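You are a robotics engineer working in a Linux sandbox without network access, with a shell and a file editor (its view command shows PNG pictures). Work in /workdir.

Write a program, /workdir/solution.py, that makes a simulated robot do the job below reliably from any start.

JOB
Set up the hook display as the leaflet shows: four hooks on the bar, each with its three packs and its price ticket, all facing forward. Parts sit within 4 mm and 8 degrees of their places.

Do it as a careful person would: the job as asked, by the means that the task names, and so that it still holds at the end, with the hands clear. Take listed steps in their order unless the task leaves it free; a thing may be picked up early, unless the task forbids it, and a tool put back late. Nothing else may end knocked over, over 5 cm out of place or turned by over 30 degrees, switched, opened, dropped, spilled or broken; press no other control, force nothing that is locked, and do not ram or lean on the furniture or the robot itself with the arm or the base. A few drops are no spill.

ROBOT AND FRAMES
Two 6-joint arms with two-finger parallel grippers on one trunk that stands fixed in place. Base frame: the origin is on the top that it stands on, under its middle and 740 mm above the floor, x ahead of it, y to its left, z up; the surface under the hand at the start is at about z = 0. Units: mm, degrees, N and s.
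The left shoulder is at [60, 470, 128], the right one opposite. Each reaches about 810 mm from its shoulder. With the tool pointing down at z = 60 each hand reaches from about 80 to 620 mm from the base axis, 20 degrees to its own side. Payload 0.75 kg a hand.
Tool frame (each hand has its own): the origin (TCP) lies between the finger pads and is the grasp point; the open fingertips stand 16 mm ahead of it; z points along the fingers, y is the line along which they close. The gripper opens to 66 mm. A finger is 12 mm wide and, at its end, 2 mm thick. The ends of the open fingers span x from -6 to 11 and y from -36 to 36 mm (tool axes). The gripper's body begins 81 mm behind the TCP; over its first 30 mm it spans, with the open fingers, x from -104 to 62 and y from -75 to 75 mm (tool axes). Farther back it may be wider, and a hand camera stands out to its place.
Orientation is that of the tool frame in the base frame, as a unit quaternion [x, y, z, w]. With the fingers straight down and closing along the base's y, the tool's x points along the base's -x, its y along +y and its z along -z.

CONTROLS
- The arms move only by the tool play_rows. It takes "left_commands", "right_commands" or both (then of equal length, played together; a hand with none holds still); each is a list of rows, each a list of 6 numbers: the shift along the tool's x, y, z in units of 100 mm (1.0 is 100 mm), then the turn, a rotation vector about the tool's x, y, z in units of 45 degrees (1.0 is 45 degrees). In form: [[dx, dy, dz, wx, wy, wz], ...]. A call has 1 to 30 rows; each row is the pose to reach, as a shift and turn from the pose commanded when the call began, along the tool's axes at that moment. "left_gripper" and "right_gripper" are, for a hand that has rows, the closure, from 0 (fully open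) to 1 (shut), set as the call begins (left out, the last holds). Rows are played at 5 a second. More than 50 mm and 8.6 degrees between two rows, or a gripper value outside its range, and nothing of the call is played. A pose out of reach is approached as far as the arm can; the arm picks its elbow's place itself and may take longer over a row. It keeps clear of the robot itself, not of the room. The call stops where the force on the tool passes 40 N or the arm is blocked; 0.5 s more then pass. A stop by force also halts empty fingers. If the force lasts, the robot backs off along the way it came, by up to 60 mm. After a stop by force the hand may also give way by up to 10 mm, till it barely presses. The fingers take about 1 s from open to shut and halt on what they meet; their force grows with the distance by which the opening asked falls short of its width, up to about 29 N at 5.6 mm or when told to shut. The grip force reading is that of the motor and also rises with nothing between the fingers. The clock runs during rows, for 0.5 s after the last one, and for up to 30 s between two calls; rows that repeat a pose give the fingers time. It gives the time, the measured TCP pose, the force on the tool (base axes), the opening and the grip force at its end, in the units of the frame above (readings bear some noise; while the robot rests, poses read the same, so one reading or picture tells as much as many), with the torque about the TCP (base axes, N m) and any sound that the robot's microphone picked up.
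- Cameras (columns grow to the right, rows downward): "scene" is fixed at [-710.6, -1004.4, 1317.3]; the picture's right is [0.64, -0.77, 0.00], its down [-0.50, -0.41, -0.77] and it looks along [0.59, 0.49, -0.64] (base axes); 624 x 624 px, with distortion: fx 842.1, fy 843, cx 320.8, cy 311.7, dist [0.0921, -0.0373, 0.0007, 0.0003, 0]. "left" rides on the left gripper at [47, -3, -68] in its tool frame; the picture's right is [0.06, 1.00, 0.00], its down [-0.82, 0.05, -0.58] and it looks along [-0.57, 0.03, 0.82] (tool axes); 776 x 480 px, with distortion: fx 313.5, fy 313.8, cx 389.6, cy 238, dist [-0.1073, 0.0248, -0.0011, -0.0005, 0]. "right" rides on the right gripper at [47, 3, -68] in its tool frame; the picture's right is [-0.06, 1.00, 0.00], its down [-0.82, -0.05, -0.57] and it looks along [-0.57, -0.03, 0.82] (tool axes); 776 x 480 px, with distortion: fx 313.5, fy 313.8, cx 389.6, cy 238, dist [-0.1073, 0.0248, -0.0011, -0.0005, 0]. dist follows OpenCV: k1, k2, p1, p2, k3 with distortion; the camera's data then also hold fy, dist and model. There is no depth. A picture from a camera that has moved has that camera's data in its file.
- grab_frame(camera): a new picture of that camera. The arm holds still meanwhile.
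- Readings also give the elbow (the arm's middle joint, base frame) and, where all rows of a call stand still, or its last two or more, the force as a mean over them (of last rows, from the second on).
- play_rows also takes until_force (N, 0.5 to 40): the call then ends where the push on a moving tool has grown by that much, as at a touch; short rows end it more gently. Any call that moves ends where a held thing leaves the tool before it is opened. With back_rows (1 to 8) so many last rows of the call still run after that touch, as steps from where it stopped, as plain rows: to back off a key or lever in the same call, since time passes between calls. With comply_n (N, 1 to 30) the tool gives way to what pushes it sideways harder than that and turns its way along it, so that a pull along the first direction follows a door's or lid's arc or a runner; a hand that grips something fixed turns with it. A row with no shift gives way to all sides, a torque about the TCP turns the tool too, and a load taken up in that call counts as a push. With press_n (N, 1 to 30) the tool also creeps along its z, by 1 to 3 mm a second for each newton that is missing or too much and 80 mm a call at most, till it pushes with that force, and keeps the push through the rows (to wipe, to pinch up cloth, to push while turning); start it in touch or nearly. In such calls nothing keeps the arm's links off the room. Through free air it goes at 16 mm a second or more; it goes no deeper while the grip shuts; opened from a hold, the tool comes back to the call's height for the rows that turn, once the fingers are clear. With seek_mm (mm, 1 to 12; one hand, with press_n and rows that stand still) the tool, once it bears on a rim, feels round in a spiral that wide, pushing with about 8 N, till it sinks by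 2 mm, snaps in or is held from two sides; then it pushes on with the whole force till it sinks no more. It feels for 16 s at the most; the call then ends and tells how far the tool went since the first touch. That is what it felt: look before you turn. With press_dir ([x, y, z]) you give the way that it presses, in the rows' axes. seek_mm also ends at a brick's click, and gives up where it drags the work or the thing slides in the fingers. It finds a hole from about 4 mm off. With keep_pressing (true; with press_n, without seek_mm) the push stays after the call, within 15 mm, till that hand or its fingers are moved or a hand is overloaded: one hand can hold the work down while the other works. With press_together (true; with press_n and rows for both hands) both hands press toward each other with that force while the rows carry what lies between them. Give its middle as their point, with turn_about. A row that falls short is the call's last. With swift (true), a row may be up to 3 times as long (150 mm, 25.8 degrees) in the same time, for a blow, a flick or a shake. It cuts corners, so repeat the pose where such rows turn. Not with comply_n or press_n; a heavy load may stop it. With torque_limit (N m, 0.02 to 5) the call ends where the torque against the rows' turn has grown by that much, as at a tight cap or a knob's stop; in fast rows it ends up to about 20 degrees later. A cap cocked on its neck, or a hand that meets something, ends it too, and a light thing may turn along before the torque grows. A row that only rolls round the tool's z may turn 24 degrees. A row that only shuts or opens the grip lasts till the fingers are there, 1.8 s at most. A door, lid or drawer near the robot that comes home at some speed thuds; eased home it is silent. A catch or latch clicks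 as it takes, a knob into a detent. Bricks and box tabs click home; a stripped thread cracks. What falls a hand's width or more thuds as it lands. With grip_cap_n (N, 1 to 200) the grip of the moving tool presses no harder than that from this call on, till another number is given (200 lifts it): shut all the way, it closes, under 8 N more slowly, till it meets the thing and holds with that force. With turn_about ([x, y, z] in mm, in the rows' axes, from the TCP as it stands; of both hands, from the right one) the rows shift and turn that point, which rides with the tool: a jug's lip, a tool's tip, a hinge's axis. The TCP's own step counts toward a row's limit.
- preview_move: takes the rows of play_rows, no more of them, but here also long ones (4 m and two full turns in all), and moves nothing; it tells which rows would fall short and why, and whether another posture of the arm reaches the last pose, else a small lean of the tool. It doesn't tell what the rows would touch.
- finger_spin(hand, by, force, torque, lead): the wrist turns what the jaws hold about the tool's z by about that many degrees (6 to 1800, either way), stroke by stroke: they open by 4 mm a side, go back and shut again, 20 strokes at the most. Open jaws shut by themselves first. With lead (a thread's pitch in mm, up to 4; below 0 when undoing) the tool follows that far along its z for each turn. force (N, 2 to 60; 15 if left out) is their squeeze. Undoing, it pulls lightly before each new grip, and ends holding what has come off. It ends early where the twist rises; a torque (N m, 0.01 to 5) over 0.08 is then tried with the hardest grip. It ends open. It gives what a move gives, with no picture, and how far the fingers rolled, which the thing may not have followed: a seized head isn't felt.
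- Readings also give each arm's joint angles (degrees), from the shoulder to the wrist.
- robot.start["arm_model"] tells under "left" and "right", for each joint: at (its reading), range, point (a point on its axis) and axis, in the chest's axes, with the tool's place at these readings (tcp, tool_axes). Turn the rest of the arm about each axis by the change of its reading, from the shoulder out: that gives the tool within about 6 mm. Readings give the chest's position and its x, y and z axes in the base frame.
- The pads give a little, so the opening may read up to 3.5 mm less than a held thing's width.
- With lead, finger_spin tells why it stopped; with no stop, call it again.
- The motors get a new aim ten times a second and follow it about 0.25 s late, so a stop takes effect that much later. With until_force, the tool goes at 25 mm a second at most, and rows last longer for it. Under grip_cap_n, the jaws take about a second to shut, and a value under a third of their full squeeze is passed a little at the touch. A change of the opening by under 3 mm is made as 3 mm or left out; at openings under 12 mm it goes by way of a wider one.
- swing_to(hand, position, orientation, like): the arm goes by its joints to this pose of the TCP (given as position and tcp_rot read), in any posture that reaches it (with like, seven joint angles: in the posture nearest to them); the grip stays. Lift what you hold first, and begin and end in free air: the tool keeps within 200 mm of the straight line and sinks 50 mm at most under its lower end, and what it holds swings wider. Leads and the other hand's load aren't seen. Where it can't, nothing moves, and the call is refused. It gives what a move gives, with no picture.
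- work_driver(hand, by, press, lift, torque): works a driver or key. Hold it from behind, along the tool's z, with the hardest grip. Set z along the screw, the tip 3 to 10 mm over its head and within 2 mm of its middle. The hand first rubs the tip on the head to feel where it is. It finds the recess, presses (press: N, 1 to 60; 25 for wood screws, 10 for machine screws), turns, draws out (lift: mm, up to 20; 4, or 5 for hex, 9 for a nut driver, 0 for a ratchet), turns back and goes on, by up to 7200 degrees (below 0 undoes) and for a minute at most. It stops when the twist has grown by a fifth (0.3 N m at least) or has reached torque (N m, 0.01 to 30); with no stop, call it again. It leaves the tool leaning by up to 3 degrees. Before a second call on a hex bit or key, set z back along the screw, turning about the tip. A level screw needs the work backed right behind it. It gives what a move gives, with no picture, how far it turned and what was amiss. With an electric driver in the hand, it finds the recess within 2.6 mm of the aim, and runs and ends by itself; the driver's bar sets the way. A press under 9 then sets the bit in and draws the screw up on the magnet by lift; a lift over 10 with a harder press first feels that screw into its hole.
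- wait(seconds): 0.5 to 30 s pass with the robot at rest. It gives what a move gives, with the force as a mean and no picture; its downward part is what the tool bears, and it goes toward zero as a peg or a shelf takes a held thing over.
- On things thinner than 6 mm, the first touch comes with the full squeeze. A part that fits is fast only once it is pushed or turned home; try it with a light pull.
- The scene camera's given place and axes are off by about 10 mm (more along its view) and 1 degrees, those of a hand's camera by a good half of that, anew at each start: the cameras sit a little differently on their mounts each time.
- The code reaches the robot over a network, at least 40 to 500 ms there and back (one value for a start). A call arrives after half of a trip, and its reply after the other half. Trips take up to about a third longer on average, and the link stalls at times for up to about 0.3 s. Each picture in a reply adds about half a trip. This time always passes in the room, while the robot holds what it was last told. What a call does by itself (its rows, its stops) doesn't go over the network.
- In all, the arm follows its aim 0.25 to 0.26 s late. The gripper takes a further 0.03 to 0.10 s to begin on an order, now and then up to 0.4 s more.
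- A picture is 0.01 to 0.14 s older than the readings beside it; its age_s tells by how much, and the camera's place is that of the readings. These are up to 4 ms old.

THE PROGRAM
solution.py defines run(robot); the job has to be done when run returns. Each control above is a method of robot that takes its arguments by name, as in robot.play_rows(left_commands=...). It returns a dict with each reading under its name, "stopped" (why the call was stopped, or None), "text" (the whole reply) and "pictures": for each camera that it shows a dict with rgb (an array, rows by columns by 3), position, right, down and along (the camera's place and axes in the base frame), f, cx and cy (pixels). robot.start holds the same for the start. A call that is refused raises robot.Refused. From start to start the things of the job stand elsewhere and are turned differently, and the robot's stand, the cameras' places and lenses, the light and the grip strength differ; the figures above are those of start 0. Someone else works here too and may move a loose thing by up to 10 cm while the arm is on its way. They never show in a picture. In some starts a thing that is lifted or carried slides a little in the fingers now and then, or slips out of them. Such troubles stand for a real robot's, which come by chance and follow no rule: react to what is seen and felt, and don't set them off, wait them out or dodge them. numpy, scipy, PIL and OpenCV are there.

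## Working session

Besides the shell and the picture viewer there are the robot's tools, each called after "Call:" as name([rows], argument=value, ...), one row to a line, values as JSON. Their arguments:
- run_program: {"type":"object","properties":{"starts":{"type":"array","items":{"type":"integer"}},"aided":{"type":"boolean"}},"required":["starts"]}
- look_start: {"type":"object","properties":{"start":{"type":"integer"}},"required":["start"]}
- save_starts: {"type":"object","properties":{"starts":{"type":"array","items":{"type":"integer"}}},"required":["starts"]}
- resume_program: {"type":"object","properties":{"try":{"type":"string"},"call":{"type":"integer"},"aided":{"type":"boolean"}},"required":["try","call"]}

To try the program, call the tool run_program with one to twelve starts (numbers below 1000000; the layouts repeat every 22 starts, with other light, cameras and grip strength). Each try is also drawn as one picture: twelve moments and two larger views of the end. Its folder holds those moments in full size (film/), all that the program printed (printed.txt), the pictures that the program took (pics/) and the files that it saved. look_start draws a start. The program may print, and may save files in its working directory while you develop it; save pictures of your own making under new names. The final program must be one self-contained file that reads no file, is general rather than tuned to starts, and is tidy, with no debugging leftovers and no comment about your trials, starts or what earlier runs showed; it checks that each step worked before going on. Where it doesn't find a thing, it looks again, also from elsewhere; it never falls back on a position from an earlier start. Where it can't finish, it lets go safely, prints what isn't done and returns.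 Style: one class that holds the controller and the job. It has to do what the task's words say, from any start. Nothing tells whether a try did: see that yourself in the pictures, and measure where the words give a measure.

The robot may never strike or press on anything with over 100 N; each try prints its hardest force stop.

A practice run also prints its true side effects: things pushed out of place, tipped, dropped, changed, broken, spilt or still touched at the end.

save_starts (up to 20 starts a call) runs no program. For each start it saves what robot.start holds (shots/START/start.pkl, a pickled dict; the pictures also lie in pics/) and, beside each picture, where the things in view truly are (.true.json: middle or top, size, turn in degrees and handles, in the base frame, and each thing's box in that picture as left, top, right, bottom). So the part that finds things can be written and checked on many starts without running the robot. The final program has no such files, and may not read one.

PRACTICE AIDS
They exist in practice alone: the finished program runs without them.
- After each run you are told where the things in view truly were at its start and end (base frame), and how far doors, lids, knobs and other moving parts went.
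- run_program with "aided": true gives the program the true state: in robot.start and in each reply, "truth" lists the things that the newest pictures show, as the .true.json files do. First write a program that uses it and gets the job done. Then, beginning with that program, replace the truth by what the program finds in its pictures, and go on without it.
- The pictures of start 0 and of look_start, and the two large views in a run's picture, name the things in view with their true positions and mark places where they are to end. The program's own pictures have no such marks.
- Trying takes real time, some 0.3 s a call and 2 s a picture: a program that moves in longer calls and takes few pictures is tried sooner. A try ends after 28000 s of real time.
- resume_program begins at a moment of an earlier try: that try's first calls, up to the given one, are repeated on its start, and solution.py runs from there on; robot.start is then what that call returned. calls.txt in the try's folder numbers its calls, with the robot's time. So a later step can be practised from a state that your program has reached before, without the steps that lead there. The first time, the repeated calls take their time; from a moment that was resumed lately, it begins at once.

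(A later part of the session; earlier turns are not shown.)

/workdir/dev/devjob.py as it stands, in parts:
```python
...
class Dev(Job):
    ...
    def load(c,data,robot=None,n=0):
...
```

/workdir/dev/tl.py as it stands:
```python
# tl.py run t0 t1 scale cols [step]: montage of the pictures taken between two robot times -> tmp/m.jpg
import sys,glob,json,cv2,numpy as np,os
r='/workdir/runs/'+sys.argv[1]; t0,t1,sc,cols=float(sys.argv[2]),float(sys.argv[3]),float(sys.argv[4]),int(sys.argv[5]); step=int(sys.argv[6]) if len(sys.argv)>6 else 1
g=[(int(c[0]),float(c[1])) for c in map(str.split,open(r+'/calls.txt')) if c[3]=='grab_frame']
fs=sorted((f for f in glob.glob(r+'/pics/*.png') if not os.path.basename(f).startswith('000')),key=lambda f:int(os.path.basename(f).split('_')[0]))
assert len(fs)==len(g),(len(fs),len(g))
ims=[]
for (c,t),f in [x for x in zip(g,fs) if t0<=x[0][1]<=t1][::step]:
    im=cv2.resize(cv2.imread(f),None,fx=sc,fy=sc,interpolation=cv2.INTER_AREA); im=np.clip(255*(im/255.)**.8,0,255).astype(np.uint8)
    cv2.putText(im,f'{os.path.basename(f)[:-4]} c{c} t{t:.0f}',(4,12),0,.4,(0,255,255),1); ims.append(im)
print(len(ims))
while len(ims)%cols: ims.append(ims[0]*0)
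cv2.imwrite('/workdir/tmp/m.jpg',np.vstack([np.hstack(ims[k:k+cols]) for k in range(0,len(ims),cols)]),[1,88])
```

```bash
cd /workdir; sed -n 760,962p src/f_job.py; ls runs/057_start185/film; awk '{printf "%s:%s:%s ", $1,$2,substr($4,1,1)}' runs/057_start185/calls.txt | cut -c1-4200
```

```text
        if np.linalg.norm(difference(way[0], arm.load.pose)[3:]) > 25:
            raise Setback(f'the {arm.load.kind} has turned in the hand')
        self.glide(arm, [at @ arm.grip.tool for at in way], 10)
        return self.align(arm, way[-1], within)

    def align(self, arm, at, within=None):
        """By how much the load misses a pose, after it was brought to within some mm of it."""
        tool, point = at @ arm.grip.tool, apply(inverse(arm.grip.tool), arm.load.kind.point)
        return difference(tool, arm.tool, point)[:3] if within is None else self.settle(arm, tool, within, point)

    def lower(self, arm, at, rise):
        """Moves the load slowly to some mm above a pose. Returns how much higher it stays."""
        self.glide(arm, [at @ pose(Z * rise) @ arm.grip.tool], 3, True)
        return -self.align(arm, at @ pose(Z * rise))[2]

    def set_down(self, arm, at):
        """Sets the load on the table."""
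        self.carry(arm, [shifted(at, Z * 6)], 2.5)
        self.lower(arm, shifted(at, Z * -1.5), 0)
        arm.load.pose = pose(arm.load.pose[:3, 3] * [1, 1, 0] + at[:3, 3] * Z, at[:3, :3])

    def shed(self, arm):
        """Gets rid of the load: on a free spot if one can be reached from the parking place, else
        near that, wherever it can be brought down lowest."""
        def sunk(tool):
            while (joints := arm.reach(shifted(tool, Z * -3))) is not None and room.clear(arm.laden(joints), 2):
                tool = shifted(tool, Z * -3)
            return tool

        self.go(arm, arm.parked)
        part, room = arm.load, Room(self.bench.obstacles())
        part.failures += 1
        if part.failures < 6 and (move := self.relay(part)):
            self.put(arm, move.stations[0])
            return
        above = min((shifted(arm.tool, (x, y, 0)) for x in (0, 50, 100) for y in (0, 60, -60, 120, -120)),
                    key=lambda tool: sunk(tool)[2, 3])
        arm.away = True
        self.glide(arm, [above, sunk(above)])
        self.let_go(arm, Station(part.shape, [part.pose], self.bench.obstacles()))

    def mount(self, arm, slot):
        """Fits the load into a slot, or else backs out along the way it came."""
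        part, slot.visited = arm.load, True
        try:
            {'hook': self.seat, 'pack': self.thread, 'ticket': self.insert}[part.kind.name](arm, slot)
        except Setback:
            if arm.load:
                way = slot.way()
                far = np.linalg.norm(np.array(way + [part.pose])[:, :3, 3] - way[-1][:3, 3], axis=1)
                back = way[max(np.sum(far > far[-1]) - 1, 0)::-1]
                self.carry(arm, [pose(at[:3, 3], part.pose[:3, :3]) for at in back], 3)
            raise

    def seat(self, arm, slot):
        """Lowers a hook into its notch on the bar."""
        way = slot.way()
        for _ in range(4):
            self.carry(arm, way[1:2], 2)
            self.look(arm)
            self.align(arm, way[1], (1, 0.8, 3))
            if self.lower(arm, way[2], 8) < 4:
                self.fine_tune(arm, slot)
                self.look(arm)
                if arm.load.pose[2, 3] < way[2][2, 3] + 2.5:
                    return
        raise Setback('a hook does not go onto the bar')

    def thread(self, arm, slot):
        """Slides a pack along the prong to its place."""
        way = slot.way()
        self.align(arm, way[0], (4, 1.5, 1.5))
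        for stage in (way[1:3], way[3:4]):
            if np.linalg.norm(self.carry(arm, stage)) > 6:
                raise Setback('a pack does not go onto the prong')
        self.look(arm)
        self.fine_tune(arm, slot)

    def fine_tune(self, arm, slot):
        """Brings a hook to the very middle of its notch, or a pack to its very place along the prong."""
        end = slot.way()[-1]
        if slot.kind is HOOKS:
            self.carry(arm, [shifted(end, Z * 3)], (3, 0.5, 3))
            self.lower(arm, end, -1.5)
        else:
            self.carry(arm, [end], (0.5, 1.8, 1.5))

    def insert(self, arm, slot):
        """Sticks a ticket into its hook. It taps about, ever more widely, till the stem sinks in, while
        the other hand watches."""
        target, scatter = self.target(slot, arm.load), np.array([1, 1.3, 0]) * (1 + min(slot.failures, 2) / 2)
        for tap in range(24):
            self.carry(arm, slot.way()[1:2])
            if tap % 3 == 0:
                self.reassess(arm, target)
            end = slot.way()[-1] @ pose(self.dice.normal(size=3) * scatter * min(tap / 12, 0.9))
            if np.linalg.norm(self.carry(arm, [end @ pose(Z * 16)], (0.8, 0.8, 2))) > 5:
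                break
            if all(self.lower(arm, end, rise) < stuck for rise, stuck in ((9, 2), (5, 3), (-1, 6))):
                if self.find_load(arm) and np.linalg.norm(self.align(arm, slot.way()[-1])) < 5:
                    return
        raise Setback('a ticket does not go into its hook')

    def correct(self, slot):
        """Takes hold of a part that sits too far off its place, and sets it right. Packs on the
        same prong give way to the fingers. A ticket is drawn out, to be stuck in anew."""
        part = slot.part
        slot.adjustments += 1
        if part.kind.name == 'ticket':
            if move := cheapest(self.pickups(part)):
                self.take(move.arm, part, move.grip)
            return
        mates = [other for other in self.bench.parts if other.placed and other.kind is part.kind and slot.hook]
        station = Station(part.shape, [part.pose], self.bench.obstacles(part, *mates), slot)
        move = cheapest([Move(grip.cost + travel_length(arm.angles, arm.joints(part.pose @ grip.tool)) / 100,
                              arm, part, grip, (station,)) for arm in self.arms for grip in part.kind.firm])
        if move:
            arm, outside = move.arm, station.way_in(move.arm, move.grip)
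            self.set_fingers(arm, move.grip.opening)
            self.travel(arm, arm.reach(outside))
            part.nearest = np.inf
            self.look(arm)
            if slot.filled and slot.astray(self.bench.covered(slot)):
                self.grasp(arm, part, move.grip, outside)
                try:
                    self.carry(arm, [shifted(part.pose, Z * 3)])
                    self.look(arm)
                    self.fine_tune(arm, slot)
                finally:
                    if arm.load:
                        self.let_go(arm, station)
                self.look(arm)
                if slot.filled:
                    slot.trim = np.clip(slot.trim - 0.7 * slot.error()[0], -2.5, 2.5)

    # ------------------------------------------------------------------------------------ work

    def advance(self):
        """Makes one move toward the finished display. False once there is none left to make."""
        bench, holder = self.bench, next((arm for arm in self.arms if arm.load), None)
        if not holder:
            self.survey()
            for slot in bench.astray():
                self.correct(slot)
                return True
        slots = self.due()
        if not slots:
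            return False
        move = self.next_move(slots)
        if move is None:
            if holder:
                self.shed(holder)
            else:
                bench.start_over(slots)
            return True
        station = move.stations[0]
        try:
            if move.grip.width == 0:
                self.drag(move.arm, move.part, move.grip, station.way)
                return True
            if not move.arm.load:
                self.take(move.arm, move.part, move.grip)
            if station.way_in(move.arm, copy.copy(move.arm.grip)) is not None:
                self.put(move.arm, station)
        except Setback:
            (station.slot if move.arm.load and station.slot else move.part).failures += 1
            move.part.snags.append(move.grip)
            raise
        return True

    def work(self):
        for _ in range(120):
            try:
                if self.knocks > 3 or not self.advance():
                    break
            except Setback as setback:
                print(f'Setback: {setback}.')

    def finish(self):
        """Puts down what is still held, gets the hands clear and tells how things stand."""
        for arm in sorted(self.arms, key=lambda arm: not arm.load) * 7:
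            try:
                if arm.load:
                    self.shed(arm)
                if arm.away:
                    self.go(arm, arm.parked)
            except Setback as setback:
                print(f'Setback: {setback}.')
        undone = [slot.name for slot in self.bench.slots if not slot.done]
        print('Not done: ' + ', '.join(undone) + '.' if undone else 'The display is set up.')

    def run(self):
        if not self.get_ready():
            print('Not done: the stand is nowhere to be seen.')
            return
        self.work()
        self.bench.doubt_all()
        self.work()
        self.finish()


def run(robot):
    Job(robot).run()
00_0s.png
01_53s.png
02_117s.png
03_199s.png
04_317s.png
05_441s.png
06_613s.png
07_849s.png
08_1169s.png
09_1375s.png
10_1609s.png
11_1815s.png
1:1.8:p 2:4.7:p 3:4.9:g 4:8.1:p 5:10.2:p 6:13.2:p 7:13.4:g 8:16.6:p 9:19.3:p 10:19.5:g 11:28.2:p 12:30.8:p 13:31.0:g 14:39.1:p 15:43.5:p 16:43.7:g 17:52.8:p 18:56.6:p 19:56.8:g 20:64.0:p 21:64.3:g 22:73.5:p 23:73.7:g 24:83.5:p 25:84.9:p 26:87.9:p 27:88.1:g 28:96.3:p 29:100.3:p 30:100.5:g 31:108.0:p 32:108.2:g 33:116.9:p 34:119.1:p 35:119.3:g 36:124.1:p 37:124.3:g 38:159.1:p 39:160.2:p 40:160.4:g 41:162.8:p 42:163.0:g 43:165.2:p 44:166.1:p 45:168.5:p 46:169.8:p 47:170.0:g 48:172.5:p 49:172.7:g 50:175.5:p 51:177.0:p 52:178.3:p 53:180.1:p 54:180.3:g 55:189.1:p 56:193.8:p 57:194.0:g 58:195.5:p 59:196.9:p 60:197.1:g 61:199.2:p 62:201.3:p 63:202.6:p 64:202.8:g 65:208.2:p 66:212.9:p 67:215.2:p 68:215.5:g 69:217.6:p 70:219.1:p 71:220.5:p 72:222.2:p 73:222.4:g 74:231.2:p 75:235.2:p 76:235.4:g 77:237.3:p 78:243.0:p 79:244.1:p 80:244.3:g 81:246.8:p 82:247.0:g 83:249.5:p 84:249.7:g 85:255.3:p 86:256.6:p 87:256.8:g 88:263.8:p 89:264.0:g 90:272.3:p 91:272.5:g 92:300.0:p 93:301.4:p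 94:301.6:g 95:303.4:p 96:308.6:p 97:311.8:p 98:312.1:g 99:314.6:p 100:314.8:g 101:317.2:p 102:317.4:g 103:319.4:p 104:320.3:p 105:321.6:p 106:324.0:p 107:324.2:g 108:330.7:p 109:335.4:p 110:339.3:p 111:339.6:g 112:341.9:p 113:343.4:p 114:344.8:p 115:346.5:p 116:346.7:g 117:348.6:p 118:353.3:p 119:353.5:g 120:355.3:p 121:358.1:p 122:358.3:g 123:366.2:p 124:366.4:g 125:369.4:p 126:373.6:p 127:375.6:p 128:375.8:g 129:377.2:p 130:378.9:p 131:379.1:g 132:381.1:p 133:382.4:p 134:383.7:p 135:383.9:g 136:389.1:p 137:393.2:p 138:393.5:g 139:395.5:p 140:395.8:g 141:398.2:p 142:399.3:p 143:400.2:p 144:401.1:p 145:402.4:p 146:402.6:g 147:408.9:p 148:410.6:p 149:410.9:g 150:413.5:p 151:418.5:p 152:421.2:p 153:421.4:g 154:423.2:p 155:424.8:p 156:425.0:g 157:426.7:p 158:426.9:g 159:429.6:p 160:430.5:p 161:431.8:p 162:433.1:p 163:433.3:g 164:438.7:p 165:440.8:p 166:441.0:g 167:443.1:p 168:444.0:p 169:444.2:g 170:445.8:p 171:447.9:p 172:449.0:p 173:449.9:p 174:451.4:p 175:451.6:g 176:453.2:p 177:454.9:p 178:455.1:g 179:458.9:p 180:463.2:p 181:463.4:g 182:464.8:p 183:466.6:p 184:466.8:g 185:472.2:p 186:472.4:g 187:480.1:p 188:480.4:g 189:495.6:p 190:497.6:p 191:497.8:g 192:499.7:p 193:503.0:p 194:503.2:g 195:505.1:p 196:506.1:p 197:507.4:p 198:508.7:p 199:508.9:g 200:514.2:p 201:516.1:p 202:516.3:g 203:518.1:p 204:523.0:p 205:525.1:p 206:525.3:g 207:527.0:p 208:528.7:p 209:528.9:g 210:531.2:p 211:532.5:p 212:533.7:p 213:535.4:p 214:535.6:g 215:540.2:p 216:545.0:p 217:547.2:p 218:547.4:g 219:549.5:p 220:549.7:g 221:552.2:p 222:553.4:p 223:554.7:p 224:554.9:g 225:556.8:p 226:558.5:p 227:558.7:g 228:573.1:p 229:578.0:p 230:580.5:p 231:580.7:g 232:582.5:p 233:587.4:p 234:588.3:p 235:588.5:g 236:590.5:p 237:591.8:p 238:593.1:p 239:593.4:g 240:596.4:p 241:596.6:g 242:598.7:p 243:600.2:p 244:601.4:p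 245:603.1:p 246:603.3:g 247:606.5:p 248:611.6:p 249:613.1:p 250:613.3:g 251:615.1:p 252:619.5:p 253:619.7:g 254:621.6:p 255:623.4:p 256:624.7:p 257:624.9:g 258:631.3:p 259:634.4:p 260:634.6:g 261:636.8:p 262:637.7:p 263:639.3:p 264:640.6:p 265:642.4:p 266:642.6:g 267:644.8:p 268:651.5:p 269:656.2:p 270:657.7:p 271:657.9:g 272:659.5:p 273:662.3:p 274:662.5:g 275:664.9:p 276:665.9:p 277:667.2:p 278:668.5:p 279:668.7:g 280:674.0:p 281:675.3:p 282:675.5:g 283:677.7:p 284:677.9:g 285:679.4:p 286:680.3:p 287:681.3:p 288:682.3:p 289:684.4:p 290:685.5:p 291:686.8:p 292:687.0:g 293:693.4:p 294:695.1:p 295:695.3:g 296:697.2:p 297:702.0:p 298:703.7:p 299:707.3:p 300:707.5:g 301:709.7:p 302:711.0:p 303:712.1:p 304:712.3:g 305:714.0:p 306:714.9:p 307:716.2:p 308:717.5:p 309:719.3:p 310:719.5:g 311:721.8:p 312:724.9:p 313:725.1:g 314:727.9:p 315:728.1:g 316:730.2:p 317:732.3:p 318:733.6:p 319:733.9:g 320:739.4:p 321:740.5:p 322:740.7:g 323:742.1:p 324:744.0:p 325:746.8:p 326:747.0:g 327:748.8:p 328:749.7:p 329:750.7:p 330:751.6:p 331:752.9:p 332:754.7:p 333:754.9:g 334:761.1:p 335:764.9:p 336:765.1:g 337:767.5:p 338:767.7:g 339:769.8:p 340:771.5:p 341:772.8:p 342:773.1:g 343:776.8:p 344:777.0:g 345:778.4:p 346:779.3:p 347:781.5:p 348:784.1:p 349:784.3:g 350:786.3:p 351:787.4:p 352:789.1:p 353:789.3:g 354:791.3:p 355:796.1:p 356:797.7:p 357:797.9:g 358:803.7:p 359:806.1:p 360:806.3:g 361:808.3:p 362:810.
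```

```bash
cd /workdir; cat > dev/seq.py <<'E'
# seq.py run [t0 t1]: pictures with the tool's place and the durations of the calls before them
import sys,glob,json,numpy as np,os
r='/workdir/runs/'+sys.argv[1]; t0,t1=(float(sys.argv[2]),float(sys.argv[3])) if len(sys.argv)>2 else (0,1e9)
calls=[(int(c[0]),float(c[1]),c[3]) for c in map(str.split,open(r+'/calls.txt'))]
fs=iter(sorted((f for f in glob.glob(r+'/pics/*.png') if not os.path.basename(f).startswith('000')),key=lambda f:int(os.path.basename(f).split('_')[0])))
last=0;d=[]
for n,t,k in calls:
    if k=='grab_frame':
        f=next(fs);p=json.load(open(f[:-3]+'json'))
        a=np.array(p['along']);dn=np.array(p['down']);z=.82*a-.575*dn;x=-.575*a-.82*dn
        tcp=np.array(p['position'])-47*x+68*z
        if t0<=t<=t1 and (len(sys.argv)<5 or sys.argv[4] in f): print(n,int(t),os.path.basename(f)[:-4][:6],*tcp.round().astype(int),'|',' '.join(d))
        d=[]
    else: d.append(f'{t-last:.1f}'+('w' if k=='wait' else ''))
    last=t
E
python dev/seq.py 057_start185 0 2000 left
```

```text
3 4 003_le 387 328 339 | 1.8 2.9
10 19 013_le 192 211 332 | 3.2 2.7
16 43 021_le 357 482 346 | 8.1 4.4
27 88 036_le 376 468 309 | 9.8 1.4 3.0
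35 119 047_le 466 486 265 | 8.7 2.2
37 124 050_le 240 393 310 | 4.8
40 160 054_le 189 128 222 | 34.8 1.1
42 163 056_le 287 87 147 | 2.4
47 170 062_le 299 92 120 | 2.2 0.9 2.4 1.3
49 172 064_le 228 92 136 | 2.5
54 180 070_le 219 81 138 | 2.8 1.5 1.3 1.8
57 194 074_le 318 -54 195 | 8.8 4.7
60 197 077_le 341 -78 121 | 1.5 1.4
64 202 082_le 373 -98 111 | 2.1 2.1 1.3
68 215 087_le 109 104 110 | 5.4 4.7 2.3
73 222 092_le 138 121 100 | 2.1 1.5 1.4 1.7
128 375 155_le 410 509 205 | 3.0 4.2 2.0
131 379 158_le 393 502 98 | 1.4 1.7
135 383 162_le 385 501 74 | 2.0 1.3 1.3
138 393 166_le 405 112 253 | 5.2 4.1
140 395 168_le 428 113 249 | 2.0
146 402 174_le 428 111 227 | 2.4 1.1 0.9 0.9 1.3
149 410 177_le 420 111 274 | 6.3 1.7
153 421 182_le 572 191 192 | 2.6 5.0 2.7
156 425 185_le 615 223 98 | 1.8 1.6
158 426 187_le 615 221 97 | 1.7
163 433 192_le 638 237 77 | 2.7 0.9 1.3 1.3
166 441 196_le 404 27 243 | 5.4 2.1
169 444 199_le 429 25 240 | 2.1 0.9
175 451 205_le 430 24 219 | 1.6 2.1 1.1 0.9 1.5
178 455 208_le 428 44 261 | 1.6 1.7
181 463 211_le 535 507 227 | 3.8 4.3
184 466 215_le 565 489 102 | 1.4 1.8
186 472 217_le 369 459 287 | 5.4
188 480 219_le 489 417 286 | 7.7
191 497 223_le 465 551 185 | 15.2 2.0
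194 503 226_le 591 487 69 | 1.9 3.3
199 508 231_le 628 466 71 | 1.9 1.0 1.3 1.3
202 516 234_le 243 -10 295 | 5.3 1.9
300 707 338_le 429 139 259 | 1.9 4.8 1.7 3.6
304 712 342_le 431 115 221 | 2.2 1.3 1.1
310 719 348_le 431 141 258 | 1.7 0.9 1.3 1.3 1.8
313 725 352_le 275 267 194 | 2.3 3.1
315 728 354_le 277 272 133 | 2.8
319 733 358_le 280 285 110 | 2.1 2.1 1.3
322 740 361_le 300 18 172 | 5.5 1.1
326 747 365_le 402 20 165 | 1.4 1.9 2.8
333 754 372_le 388 21 207 | 1.8 0.9 1.0 0.9 1.3 1.8
336 765 376_le 177 174 226 | 6.2 3.8
338 767 378_le 207 196 121 | 2.4
342 773 382_le 219 207 101 | 2.1 1.7 1.3
344 777 384_le 305 105 187 | 3.7
349 784 389_le 407 107 178 | 1.4 0.9 2.2 2.6
353 789 393_le 389 107 221 | 2.0 1.1 1.7
485 1009 530_le 192 -80 279 | 5.8 1.4 4.8 2.9
487 1012 532_le 208 -96 109 | 2.9
491 1018 536_le 219 -100 85 | 1.9 1.9 1.3
493 1023 538_le 298 110 171 | 4.7
495 1024 540_le 297 110 180 | 1.6
500 1031 545_le 375 112 170 | 1.3 0.9 2.2 1.9
506 1037 551_le 364 112 216 | 1.6 0.9 0.9 1.2 1.7
508 1043 553_le 582 376 194 | 5.7
510 1047 555_le 581 382 132 | 3.2
515 1053 561_le 575 395 107 | 2.0 0.9 2.0 1.3
518 1062 564_le 296 19 169 | 5.5 3.2
522 1067 568_le 345 21 163 | 1.6 2.1 1.3
528 1074 574_le 332 19 207 | 1.7 0.9 0.9 1.2 1.7
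530 1077 576_le 163 204 311 | 3.3
532 1082 578_le 76 229 114 | 4.5
537 1090 583_le 64 261 107 | 2.0 2.1 1.8 2.2w
543 1109 590_le 126 44 159 | 2.0 5.3 4.7 4.8 1.3
548 1116 595_le 96 61 153 | 2.1 1.5 1.4 1.8
580 1193 628_le 162 422 210 | 6.2 4.8 3.7 2.8
582 1197 630_le 225 385 126 | 2.9
586 1202 634_le 235 384 104 | 2.1 2.1 1.3
589 1212 637_le 151 91 114 | 5.2 4.1
594 1219 642_le 141 84 121 | 2.6 1.5 1.4 1.7
646 1343 696_le 144 -84 275 | 5.9 4.1 4.8 4.8 4.3
648 1346 698_le 156 -97 111 | 3.3
652 1352 702_le 165 -105 87 | 1.9 1.9 1.4
655 1359 705_le 300 111 173 | 5.3 2.4
658 1364 708_le 347 110 164 | 2.7 1.3
662 1369 712_le 335 112 206 | 2.1 1.2 1.7
685 1423 736_le 214 -112 229 | 1.4 5.2 4.7 3.6
688 1427 739_le 214 -112 229 | 
694 1434 745_le 214 -112 229 | 
719 1490 771_le 286 127 309 | 1.5 5.1 1.9
722 1493 774_le 286 127 309 | 
732 1504 784_le 286 127 309 | 
766 1579 819_le 149 -9 387 | 5.5 4.5
769 1583 822_le 167 -25 305 | 2.1 2.0
775 1591 828_le 189 -43 261 | 2.4 0.9 1.1 1.3 1.8
780 1606 833_le 430 130 274 | 5.4 1.5 4.9 3.3
786 1619 840_le 431 129 261 | 2.5
795 1629 849_le 431 128 244 | 2.4 0.9 0.9 0.9 1.5 1.4 1.5
799 1635 853_le 428 145 293 | 2.7 1.7
820 1689 874_le 92 62 442 | 1.9 4.9 4.7 4.7
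823 1694 878_le 125 23 342 | 1.9 2.2
828 1701 883_le 146 0 302 | 2.4 1.1 1.3 1.8
836 1731 891_le 432 44 270 | 5.3 2.5 4.9 4.7 5.0 4.7 2.7
842 1743 897_le 431 45 256 | 2.6
857 1761 912_le 431 45 238 | 2.5 1.1 1.0 0.9 0.9 1.6 1.3 1.2 1.1 0.9 1.6 1.3 1.5
861 1766 916_le 428 70 283 | 2.5 1.7
867 1782 922_le 352 108 217 | 2.2 4.8 1.5 4.9 2.9
872 1789 928_le 358 109 170 | 2.1 1.0 1.9 1.3
877 1795 933_le 347 110 218 | 2.1 0.9 1.2 1.7
879 1800 935_le 246 173 341 | 5.0
881 1806 937_le 382 161 293 | 5.3
```

```bash
cd /workdir; sed -n 528,550p runs/057_start185/calls.txt; cat runs/057_start185/printed.txt; python dev/tl.py 057_start185 1070 1125 0.8 2
```

```text
528 1074.2 s grab_frame
529 1077.5 s play_rows
530 1077.8 s grab_frame
531 1082.3 s play_rows
532 1082.5 s grab_frame
533 1084.5 s play_rows
534 1086.6 s play_rows
535 1088.4 s play_rows
536 1090.6 s wait
537 1090.8 s grab_frame
538 1092.8 s play_rows
539 1098.1 s play_rows
540 1102.8 s play_rows
541 1107.6 s play_rows
542 1108.9 s play_rows
543 1109.1 s grab_frame
544 1111.2 s play_rows
545 1112.7 s play_rows
546 1114.1 s play_rows
547 1115.9 s play_rows
548 1116.1 s grab_frame
549 1121.8 s play_rows
550 1126.6 s play_rows
Setback: a hook does not show clearly.
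Setback: a hook is not where it was.
Setback: a hook is not where it was.
Setback: the left arm was stopped.
The display is set up.
6
```

View /workdir/tmp/m.jpg

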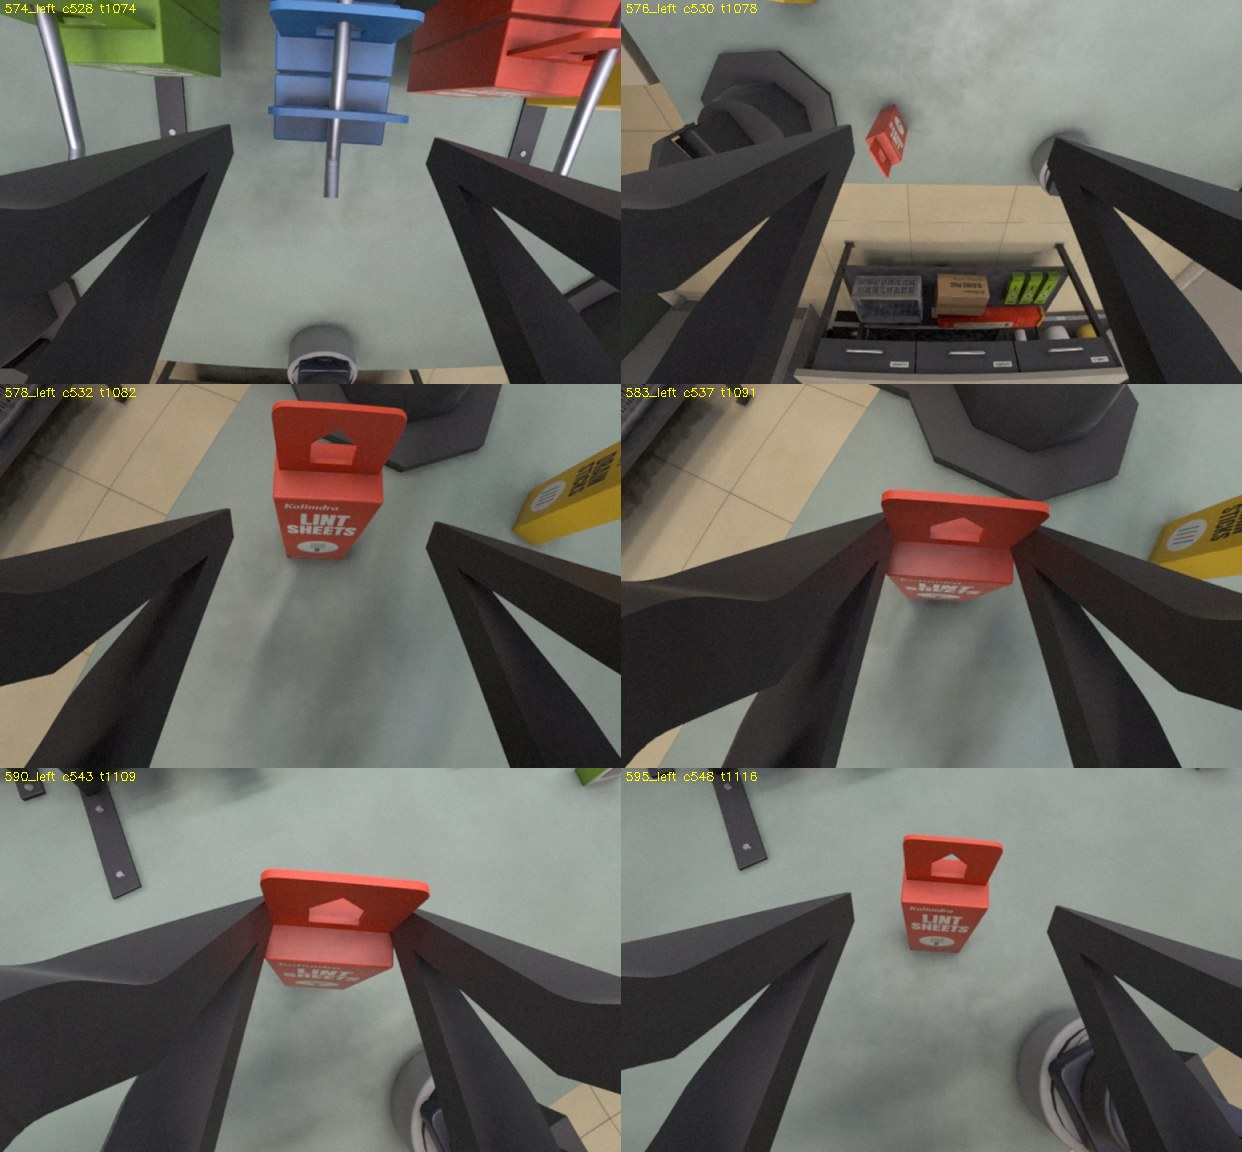

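```bash
cd /workdir; python dev/seq.py 057_start188 100 520 | head -60; grep -n -E "FOREARM|CUFF|WRIST|UPPER_ARM" src/*.py; grep -n -A22 "def slid" src/*.py
```

```text
30 104 040_ri 246 -391 323 | 7.7 4.2
32 112 043_ri 468 -59 253 | 7.3
34 119 046_ri 379 -347 188 | 7.4
38 135 051_le 522 533 210 | 9.6 4.8 1.0
40 144 054_le 571 421 239 | 8.7
42 152 057_le 237 127 172 | 8.4
44 155 059_le 249 131 123 | 2.4
48 161 064_le 262 136 101 | 2.3 1.7 1.4
50 165 066_le 221 43 120 | 4.3
55 172 072_le 209 44 122 | 2.2 1.6 1.3 1.8
57 180 075_le 256 105 247 | 7.1
59 184 077_le 331 50 119 | 4.5
63 190 082_le 329 51 92 | 2.2 1.8 1.3
66 198 085_le 150 18 109 | 5.4 2.7
71 205 091_le 150 19 115 | 2.2 1.6 1.2 1.7
74 215 095_le 318 621 177 | 6.1 2.9
77 219 098_le 292 583 99 | 1.7 2.6
81 224 103_le 288 575 75 | 2.2 1.3 1.4
84 232 106_le 408 120 255 | 5.4 2.3
86 235 108_le 432 123 251 | 2.1
95 245 118_le 433 123 229 | 1.5 0.9 1.0 2.2 1.1 1.0 0.9 1.6
98 253 122_le 425 124 277 | 6.3 1.7
101 260 125_le 182 262 224 | 1.9 4.5
104 264 128_le 197 270 103 | 1.6 2.8
108 270 133_le 198 271 77 | 2.4 1.3 1.5
110 275 135_le 410 213 252 | 4.7
112 277 137_le 434 214 249 | 2.1
118 284 144_le 435 214 226 | 2.6 1.1 0.9 1.0 1.4
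121 293 147_le 435 215 274 | 6.4 1.7
124 300 151_le 552 286 222 | 2.1 4.7
127 305 154_le 568 285 84 | 1.9 3.2
131 311 159_le 574 289 84 | 2.8 0.9 1.7
135 322 163_le 443 163 324 | 3.6 5.0 2.5
138 328 167_le 611 161 75 | 1.8 3.3
145 336 174_le 622 118 77 | 2.1 1.1 0.9 1.0 1.4 1.3
150 352 180_le 249 460 75 | 5.8 4.8 4.7 1.0
155 359 185_le 260 418 56 | 2.2 1.5 1.2 1.7
158 365 189_le 313 369 180 | 2.0 4.2
161 370 192_le 263 440 84 | 2.0 2.6
165 375 196_le 254 464 65 | 1.9 1.4 1.3
168 385 200_le 407 37 258 | 5.3 4.4
171 388 203_le 432 37 253 | 2.1 1.0
176 395 208_le 432 38 232 | 1.5 2.0 1.1 1.4
179 399 211_le 430 63 272 | 1.9 1.8
182 406 215_le 593 320 202 | 2.8 4.1
185 409 218_le 587 308 100 | 1.4 1.6
189 414 222_le 580 305 72 | 2.7 1.3 1.4
192 424 225_le 80 182 89 | 6.0 3.0
197 431 231_le 69 171 92 | 2.2 1.5 1.2 1.8
202 444 236_ri 138 94 192 | 5.4 1.8 4.8 1.4
205 449 239_ri 93 166 89 | 1.6 2.7
210 455 245_ri 104 189 77 | 2.9 0.9 1.4 1.3
213 462 248_ri 410 -56 251 | 5.4 1.1
215 465 250_ri 434 -53 251 | 2.2
222 473 257_ri 432 -54 227 | 1.5 0.9 1.0 2.2 1.2 1.3
225 481 261_ri 413 -53 272 | 6.3 1.7
229 490 265_ri 211 39 270 | 2.2 4.9 1.6
231 493 267_ri 211 52 123 | 2.3
235 498 271_ri 222 50 96 | 2.5 1.7 1.4
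237 502 273_ri 298 -51 169 | 3.6
src/b_arm.py:176:        return hand(tool, width) + list(zip((WRIST, CUFF, FOREARM, UPPER_ARM), self.frames(self.joints(tool))[4:0:-1]))
src/b_things.py:124:WRIST = Shape([block((-41, 19), (-30, 30), (22, 62)), block((-20, 20), (-32, 32), (-26, 22))], 4)
src/b_things.py:125:CUFF = Shape([block((-23, 23), (-43, 27), (-113, -42)), block((-22, 22), (-28, 28), (-42, 20))], 4)
src/b_things.py:126:FOREARM = Shape([Solid(SQUARE * (32, 42, 40), SQUARE * (19, 19, 195)), block((-32, 32), (-42, 42), (-30, 40))], 4)
src/b_things.py:127:UPPER_ARM = Shape([rod((0, 0, 140), (0, 0, 320), 42)], 8)
src/b_things.py:163:    def slid(self, width):
src/b_things.py-164-        """The grip once the part has slid so far that the fingers hold a narrower piece of it."""
src/b_things.py-165-        grip = copy.copy(self)
src/b_things.py-166-        grip.width, grip.least, grip.cost = width, max(width - 3, 0.3 * width), FIRM
src/b_things.py-167-        return grip
src/b_things.py-168-
src/b_things.py-169-
src/b_things.py-170-def fan(centre, depth, closing, width, cost, angles, straight=-Z):
src/b_things.py-171-    """Grips that close along one axis and come from several directions, the camera either side."""
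src/b_things.py-172-    grips = []
src/b_things.py-173-    for a, side in itertools.product(angles, (1, -1)):
src/b_things.py-174-        approach = turn(closing * -a) @ straight
src/b_things.py-175-        axes = np.array([np.cross(closing * side, approach), closing * side, approach]).T
src/b_things.py-176-        grips.append(Grip(centre + approach * depth, axes, width, cost + 0.2 * (side < 0) + min(abs(a - 10), 90) / 60))
src/b_things.py-177-    return grips
src/b_things.py-178-
src/b_things.py-179-
src/b_things.py-180-def touches(ticket):
src/b_things.py-181-    """Poses of the shut fingers, as grips, with their tips just above a ticket that lies flat."""
src/b_things.py-182-    grips, points = [], itertools.cycle([(0, 0, 14), (0, -22, 9), (0, 22, 9), (0, -22, 24), (0, 22, 24)])
src/b_things.py-183-    for heading, tilt, roll in itertools.product(range(0, 360, 15), (12, 25, 35, 41, 46, 50), range(0, 360, 10)):
src/b_things.py-184-        axes, point = pointing(heading, tilt) @ turn(Z * roll), next(points)
src/b_things.py-185-        tip = point + ticket.pose[2, :3] * (6 + 5 * abs(axes[2, 0]))
```

```bash
cd /workdir; cat src/e_plan.py
```

```text
# ------------------------------------------------------------------------------------- planning

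class Station:
    """A place where a part is taken up, put down or handed over, with the part's poses on the way there."""

    def __init__(self, shape, way, bodies, slot=None, cost=0, taking=None, allowance=0):
        self.shape, self.way, self.bodies, self.slot = shape, way, bodies, slot
        self.cost, self.allowance = cost, allowance
        self.taking = taking  # the other hand's move
        self.strain, self.access = functools.cache(self.strain), functools.cache(self.access)

    def rooms(self):
        """The surroundings, and the part by itself."""
        return Room(self.bodies, self.allowance), Room([Body(self.shape, self.way[-1])])

    def strain(self, arm, grip):
        """A quick measure of how near the arm would come to its limits."""
        ends = [arm.joints(at @ grip.tool) for at in (self.way[0], self.way[-1])]
        slack, elbow = min(map(arm.slack, ends)), min(joints[2] for joints in ends)
        return max(1 - slack / 14, 0) + max(2 - elbow / 18, 0) ** 2 if slack > -6 else np.inf

    def access(self, arm, grip, needed=2.0):
        """What the lack of room costs, and the tool's pose from which the open hand comes in."""
        tool = self.way[-1] @ grip.tool
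        held = self.sweep(arm, [at @ grip.tool for at in self.way[::-1]], grip.width, self.rooms[0], needed)
        if held >= 0:
            for far, back in itertools.product((48, 28), (-tool[:3, 2], unit(Z - tool[:3, 2]), Z)):
                outside = shifted(tool, back * far)
                empty = self.sweep(arm, [tool, outside], grip.opening, self.rooms[0], needed)
                if empty >= 0 and self.frees([tool, outside], grip.opening, needed):
                    return 2.5 * (1 - min(held, empty)) ** 2 + (48 - far) / 40, outside
        return np.inf, None

    def way_in(self, arm, grip):
        """That pose, or None; once the move is under way, less room will do."""
        return next((outside for needed in (2.0, -1.0)
                     if (outside := self.access(arm, grip, needed)[1]) is not None), None)

    def frees(self, tools, width, needed):
        """Whether the open hand passes the part along some poses."""
        return all(self.rooms[1].clear(hand(tool, width), needed) for tool in stepped(tools, 10))

    def admits(self, arm, tool):
        """Whether the arm, from its elbow to the middle line of its hand, fits at a pose."""
        return (arm.slack(arm.joints(tool) * [1, 1, 1, 1, 1, 0]) > -4
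                and self.rooms[0].clear([(SPINE, tool)] + arm.links(tool, 0)[3:], -1))

    def rate(self, arm, grip, worst=-np.inf):
        """A measure, in mm, of the room that a grip leaves; below zero where there is none. It is
        not worked out in full if it is below some worst value."""
        tool, least, lacking = self.way[-1] @ grip.tool, 13.0, 0.0
        worth = penalty = -0.1 * grip.skew - 2 * max(grip.skew - grip.hold.skew, 0)
        for at in (tool, self.way[0] @ grip.tool, shifted(tool, tool[:3, 2] * -28)):
            if penalty < -30 or at is not tool and worth < worst:
                return worth - 1000
            links, slack = arm.links(at, grip.opening), arm.slack(arm.joints(arm.reading_for(at)))
            gaps = [distance for distance, _ in self.rooms[0].gaps(links, 13)] + [4 * slack - 3]
            if at is tool:
                gaps += [4 * distance - 5 for distance, body in self.rooms[1].gaps(links[:3], 4.5) if body]
            least, lacking = min(least, *gaps), lacking + sum(min(distance, 0) for distance in gaps)
            worth = least + 0.3 * lacking + penalty
        return worth

    def polish(self, arm, grip, step, dice):
        """The rating of the best grip found within some degrees of a given one, and that grip."""
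        best = self.rate(arm, grip)
        for _ in range(25):
            tried = grip.hold.grip(np.clip(grip.shares + dice.normal(size=3) * step / 25, 0, 1),
                                   turn(dice.normal(size=3) * step) @ grip.tool[:3, :3])
            if (worth := self.rate(arm, tried, best)) > best:
                best, grip = worth, tried
        return best, grip

    def improvise(self, arm, holds, dice):
        """Searches all ways to pinch the part for those that leave an arm the most room."""
        found = []
        for axes in Rotation.random(9000, rng=dice).as_matrix():
            hold, shares = holds[dice.integers(len(holds))], dice.uniform(size=3)
            if len(found) < 2400 and self.way[-1][2, :3] @ axes[:, 2] < 0 and \
                    self.admits(arm, self.way[-1] @ hold.grip(shares, axes).tool):
                grips = [hold.grip(shares, axes @ turn(Z * roll)) for roll in range(0, 360, 20)]
                found += [(self.rate(arm, grip, -60), grip) for grip in grips]
        for count, step in ((24, 7), (12, 4), (8, 4), (6, 2.5), (6, 1.2)):
            found = [self.polish(arm, grip, step, dice)
                     for _, grip in sorted(found, key=lambda entry: -entry[0])[:count]]
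        return [grip for worth, grip in found if worth > -12]

    @staticmethod
    def sweep(arm, tools, width, room, needed):
        """The room that the arm has along some poses: 1 is ample, below 0 too little."""
        least, before = 11.0, None
        for tool in stepped(tools, 17):
            joints = arm.reach(tool, needed)
            if joints is None or before is not None and abs(joints - before).max() > 20:
                return -1
            least, before = room.clearance(arm.links(tool, width), least), joints
            if least < needed:
                return -1
        return (least - needed) / (11 - needed)


def way_up(part, bodies, rise=Z * 25):
    """The poses by which a part comes free of some bodies, from the last one back to where it is;
    None if it is caught in the stand."""
    if part.slot:
        way = part.slot.way()
        return [shifted(part.pose, (at - way[-1])[:3, 3]) for at in way]
    room = Room(bodies)
    needed = min(room.clearance([(part.shape, part.pose)], 5) - 1.5, 3)
    sideways = [turn(Z * (bearing(part.pose[:3, 0]) + a)) @ X * far
                for far in (12, 40, 80, 130) for a in (0, 180, 45, -45, 90, -90, 135, -135)]
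    for steps in [[rise]] + [[step + Z * 25, step + Z * 9, (unit(step) + Z) * 9] for step in sideways]:
        way = [shifted(part.pose, step) for step in steps] + [part.pose]
        if all(room.clear([(part.shape, at)], max(min(needed + 0.5 * (at - part.pose)[2, 3], -1), needed))
               for at in stepped(way, 8)[:-1]):
            return way
    way = [shifted(part.pose, rise), part.pose]
    return None if any(body.shape is STAND for _, body in room.gaps([(part.shape, way[0])], 0) if body) else way


Move = collections.namedtuple('Move', 'cost arm part grip stations')  # the first station is its goal


def feasible(moves, most=None, spent=frozenset()):
    """Yields the moves that can be made, with their full cost, roughly from the cheapest on. It tries
    so many at the most, and none whose goal is spent."""
    bounds = [move.cost + sum(s.strain(move.arm, move.grip) for s in move.stations) for move in moves]
    for k in itertools.islice((k for k in np.argsort(bounds) if spent.isdisjoint(moves[k].stations)), most):
        move, cost = moves[k], bounds[k]
        for station in move.stations:
            if cost < np.inf:
                cost += station.access(move.arm, move.grip)[0]
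        if cost < np.inf:
            yield move._replace(cost=cost)


def cheapest(moves, among=8):
    return min(itertools.islice(feasible(moves), among), key=lambda move: move.cost, default=None)


def travel_length(a, b):
    """About how far the hand goes between two sets of joint angles."""
    return np.linalg.norm((a - b) * [9, 9, 7, 4, 5, 4], axis=-1)


def detours(arm, start, goal, dice):
    """Joint angles by way of which a route may lead."""
    nodes = []
    for end in (start, goal):
        tool = arm.frames(end)[5]
        inward = unit((arm.shoulder - tool[:3, 3]) * [1, 1, 0])
        steps = [Z * up + back for up in (50, 110, 170) for back in (0, 70 * inward)]
        steps += [-70 * X, -70 * X + 90 * Z, -80 * tool[:3, 2]]
        nodes += [arm.joints(shifted(tool, step)) for step in steps]
        nodes += [end - [0, back, 0, 0, 0, 0] for back in (12, 30)]
    for share in dice.uniform(size=30):
        nodes.append(np.clip(start + (goal - start) * share + dice.normal(size=6) * [18, 12, 16, 20, 18, 25]
                             - [0, 18, 0, 0, 0, 0], *arm.limits.T))
    return [joints for joints in nodes if arm.slack(joints) >= 0]


def height(placed):
    """How high the hand and its load are, up to where nothing is in their way."""
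    return min(lowest(placed[:-4]), HEADROOM)


def escape(arm, joints, room, dice, margin, climb):
    """Joint angles that lead in small steps out of a tight place, always toward more room. If they
    are to climb above the loose things, each dead end adds to an urge to get away from that place."""
    def cramp(tool):
        joints = arm.joints(tool)
        slack, placed = arm.slack(joints), arm.laden(joints)
        if slack < min(arm.slack(path[0]), 0) or abs(joints - path[-1]).max() > 15:
            return np.inf
        return (sum((24 - distance) ** 4 for distance, _ in room.gaps(placed, 24)) / 2000 - climb * height(placed)
                - urge * np.linalg.norm((placed[0][1] - start)[:3, 3]))

    path, start, step, above, urge = [joints], arm.laden(joints)[0][1], np.r_[Z, 0, 0, 0], climb > 0.2, 0
    for _ in range(32 if above else 24):
        tool, placed = arm.frames(path[-1])[5], arm.laden(path[-1])
        if room.clear(placed, margin) and (not above or height(placed) == HEADROOM):
            break
        for scatter in (0.8, 0.4, 0.2):
            steps = unit(np.vstack([step, step + dice.normal(size=(12, 6)) * scatter]))
            tools = [nudged(tool, step * [14, 14, 14, 3, 3, 3], tool[:3, 3]) for step in steps]
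            best = np.argmin(cramps := [cramp(at) for at in tools])
            step = steps[best]
        if cramps[best] < cramp(tool):
            path.append(arm.joints(tools[best]))
        elif above:
            urge = min(urge + 0.08, 0.4)
    return path


def connect(arm, start, goal, room, dice, margin):
    """Joint angles that lead to a goal clear of everything, and above the loose things if that can
    be; None if none are found."""
    def passable(i, j):
        count = int(lengths[i, j] / (1.5 * margin)) + 1
        for share in sorted(np.arange(1, count + 1) / count, key=lambda s: s * 7.3 % 1):
            joints = nodes[i] + (nodes[j] - nodes[i]) * share
            placed = arm.laden(joints)
            needed = min(margin, *(at_ends - 1.5 + 0.1 * travel_length(joints, nodes[:2])))
            if height(placed) < min(heights[i], heights[j]) - 12 or not room.clear(placed, needed):
                return False
        return True

    nodes = np.array([start, goal] + detours(arm, start, goal, dice))
    placings = [arm.laden(joints) for joints in nodes]
    at_ends = np.array([room.clearance(placed, 30) for placed in placings[:2]])
    keep = [k for k, placed in enumerate(placings) if k < 2 or room.clear(placed, margin)]
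    nodes, heights = nodes[keep], np.array([height(placings[k]) for k in keep])
    places = np.array([placings[k][-5][1][:2, 3] for k in keep])
    low = np.minimum((HEADROOM - heights) / 40, 2)
    lengths = travel_length(nodes[:, None], nodes[None])
    costs = lengths + 90 + 1.5 * (low[:, None] + low) * np.linalg.norm(places[:, None] - places, axis=2)
    checked = set()
    for _ in range(60):
        previous = dijkstra(costs, indices=1, return_predecessors=True)[1]
        if previous[0] < 0:
            break
        path = [0]
        while path[-1] != 1:
            path.append(previous[path[-1]])
        for i, j in zip(path, path[1:]):
            if (i, j) not in checked and not passable(i, j):
                costs[i, j] = costs[j, i] = np.inf
                break
            checked.add((i, j))
        else:
            return list(nodes[path[1:]])
    return None


def route(arm, start, goal, room, dice):
    """The same, begun and ended in small steps where there is little room."""
    for margin, climb in ((20, 0.05), (12, 0.1), (20, 0.3), (12, 0.3), (6, 0.3)):
        out, back = (escape(arm, end, room, dice, 9 + 30 * climb, climb) for end in (start, goal))
        middle = connect(arm, out[-1], back[-1], room, dice, margin)
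        if middle is not None:
            return out[1:] + middle + back[-2::-1]
    return None
```

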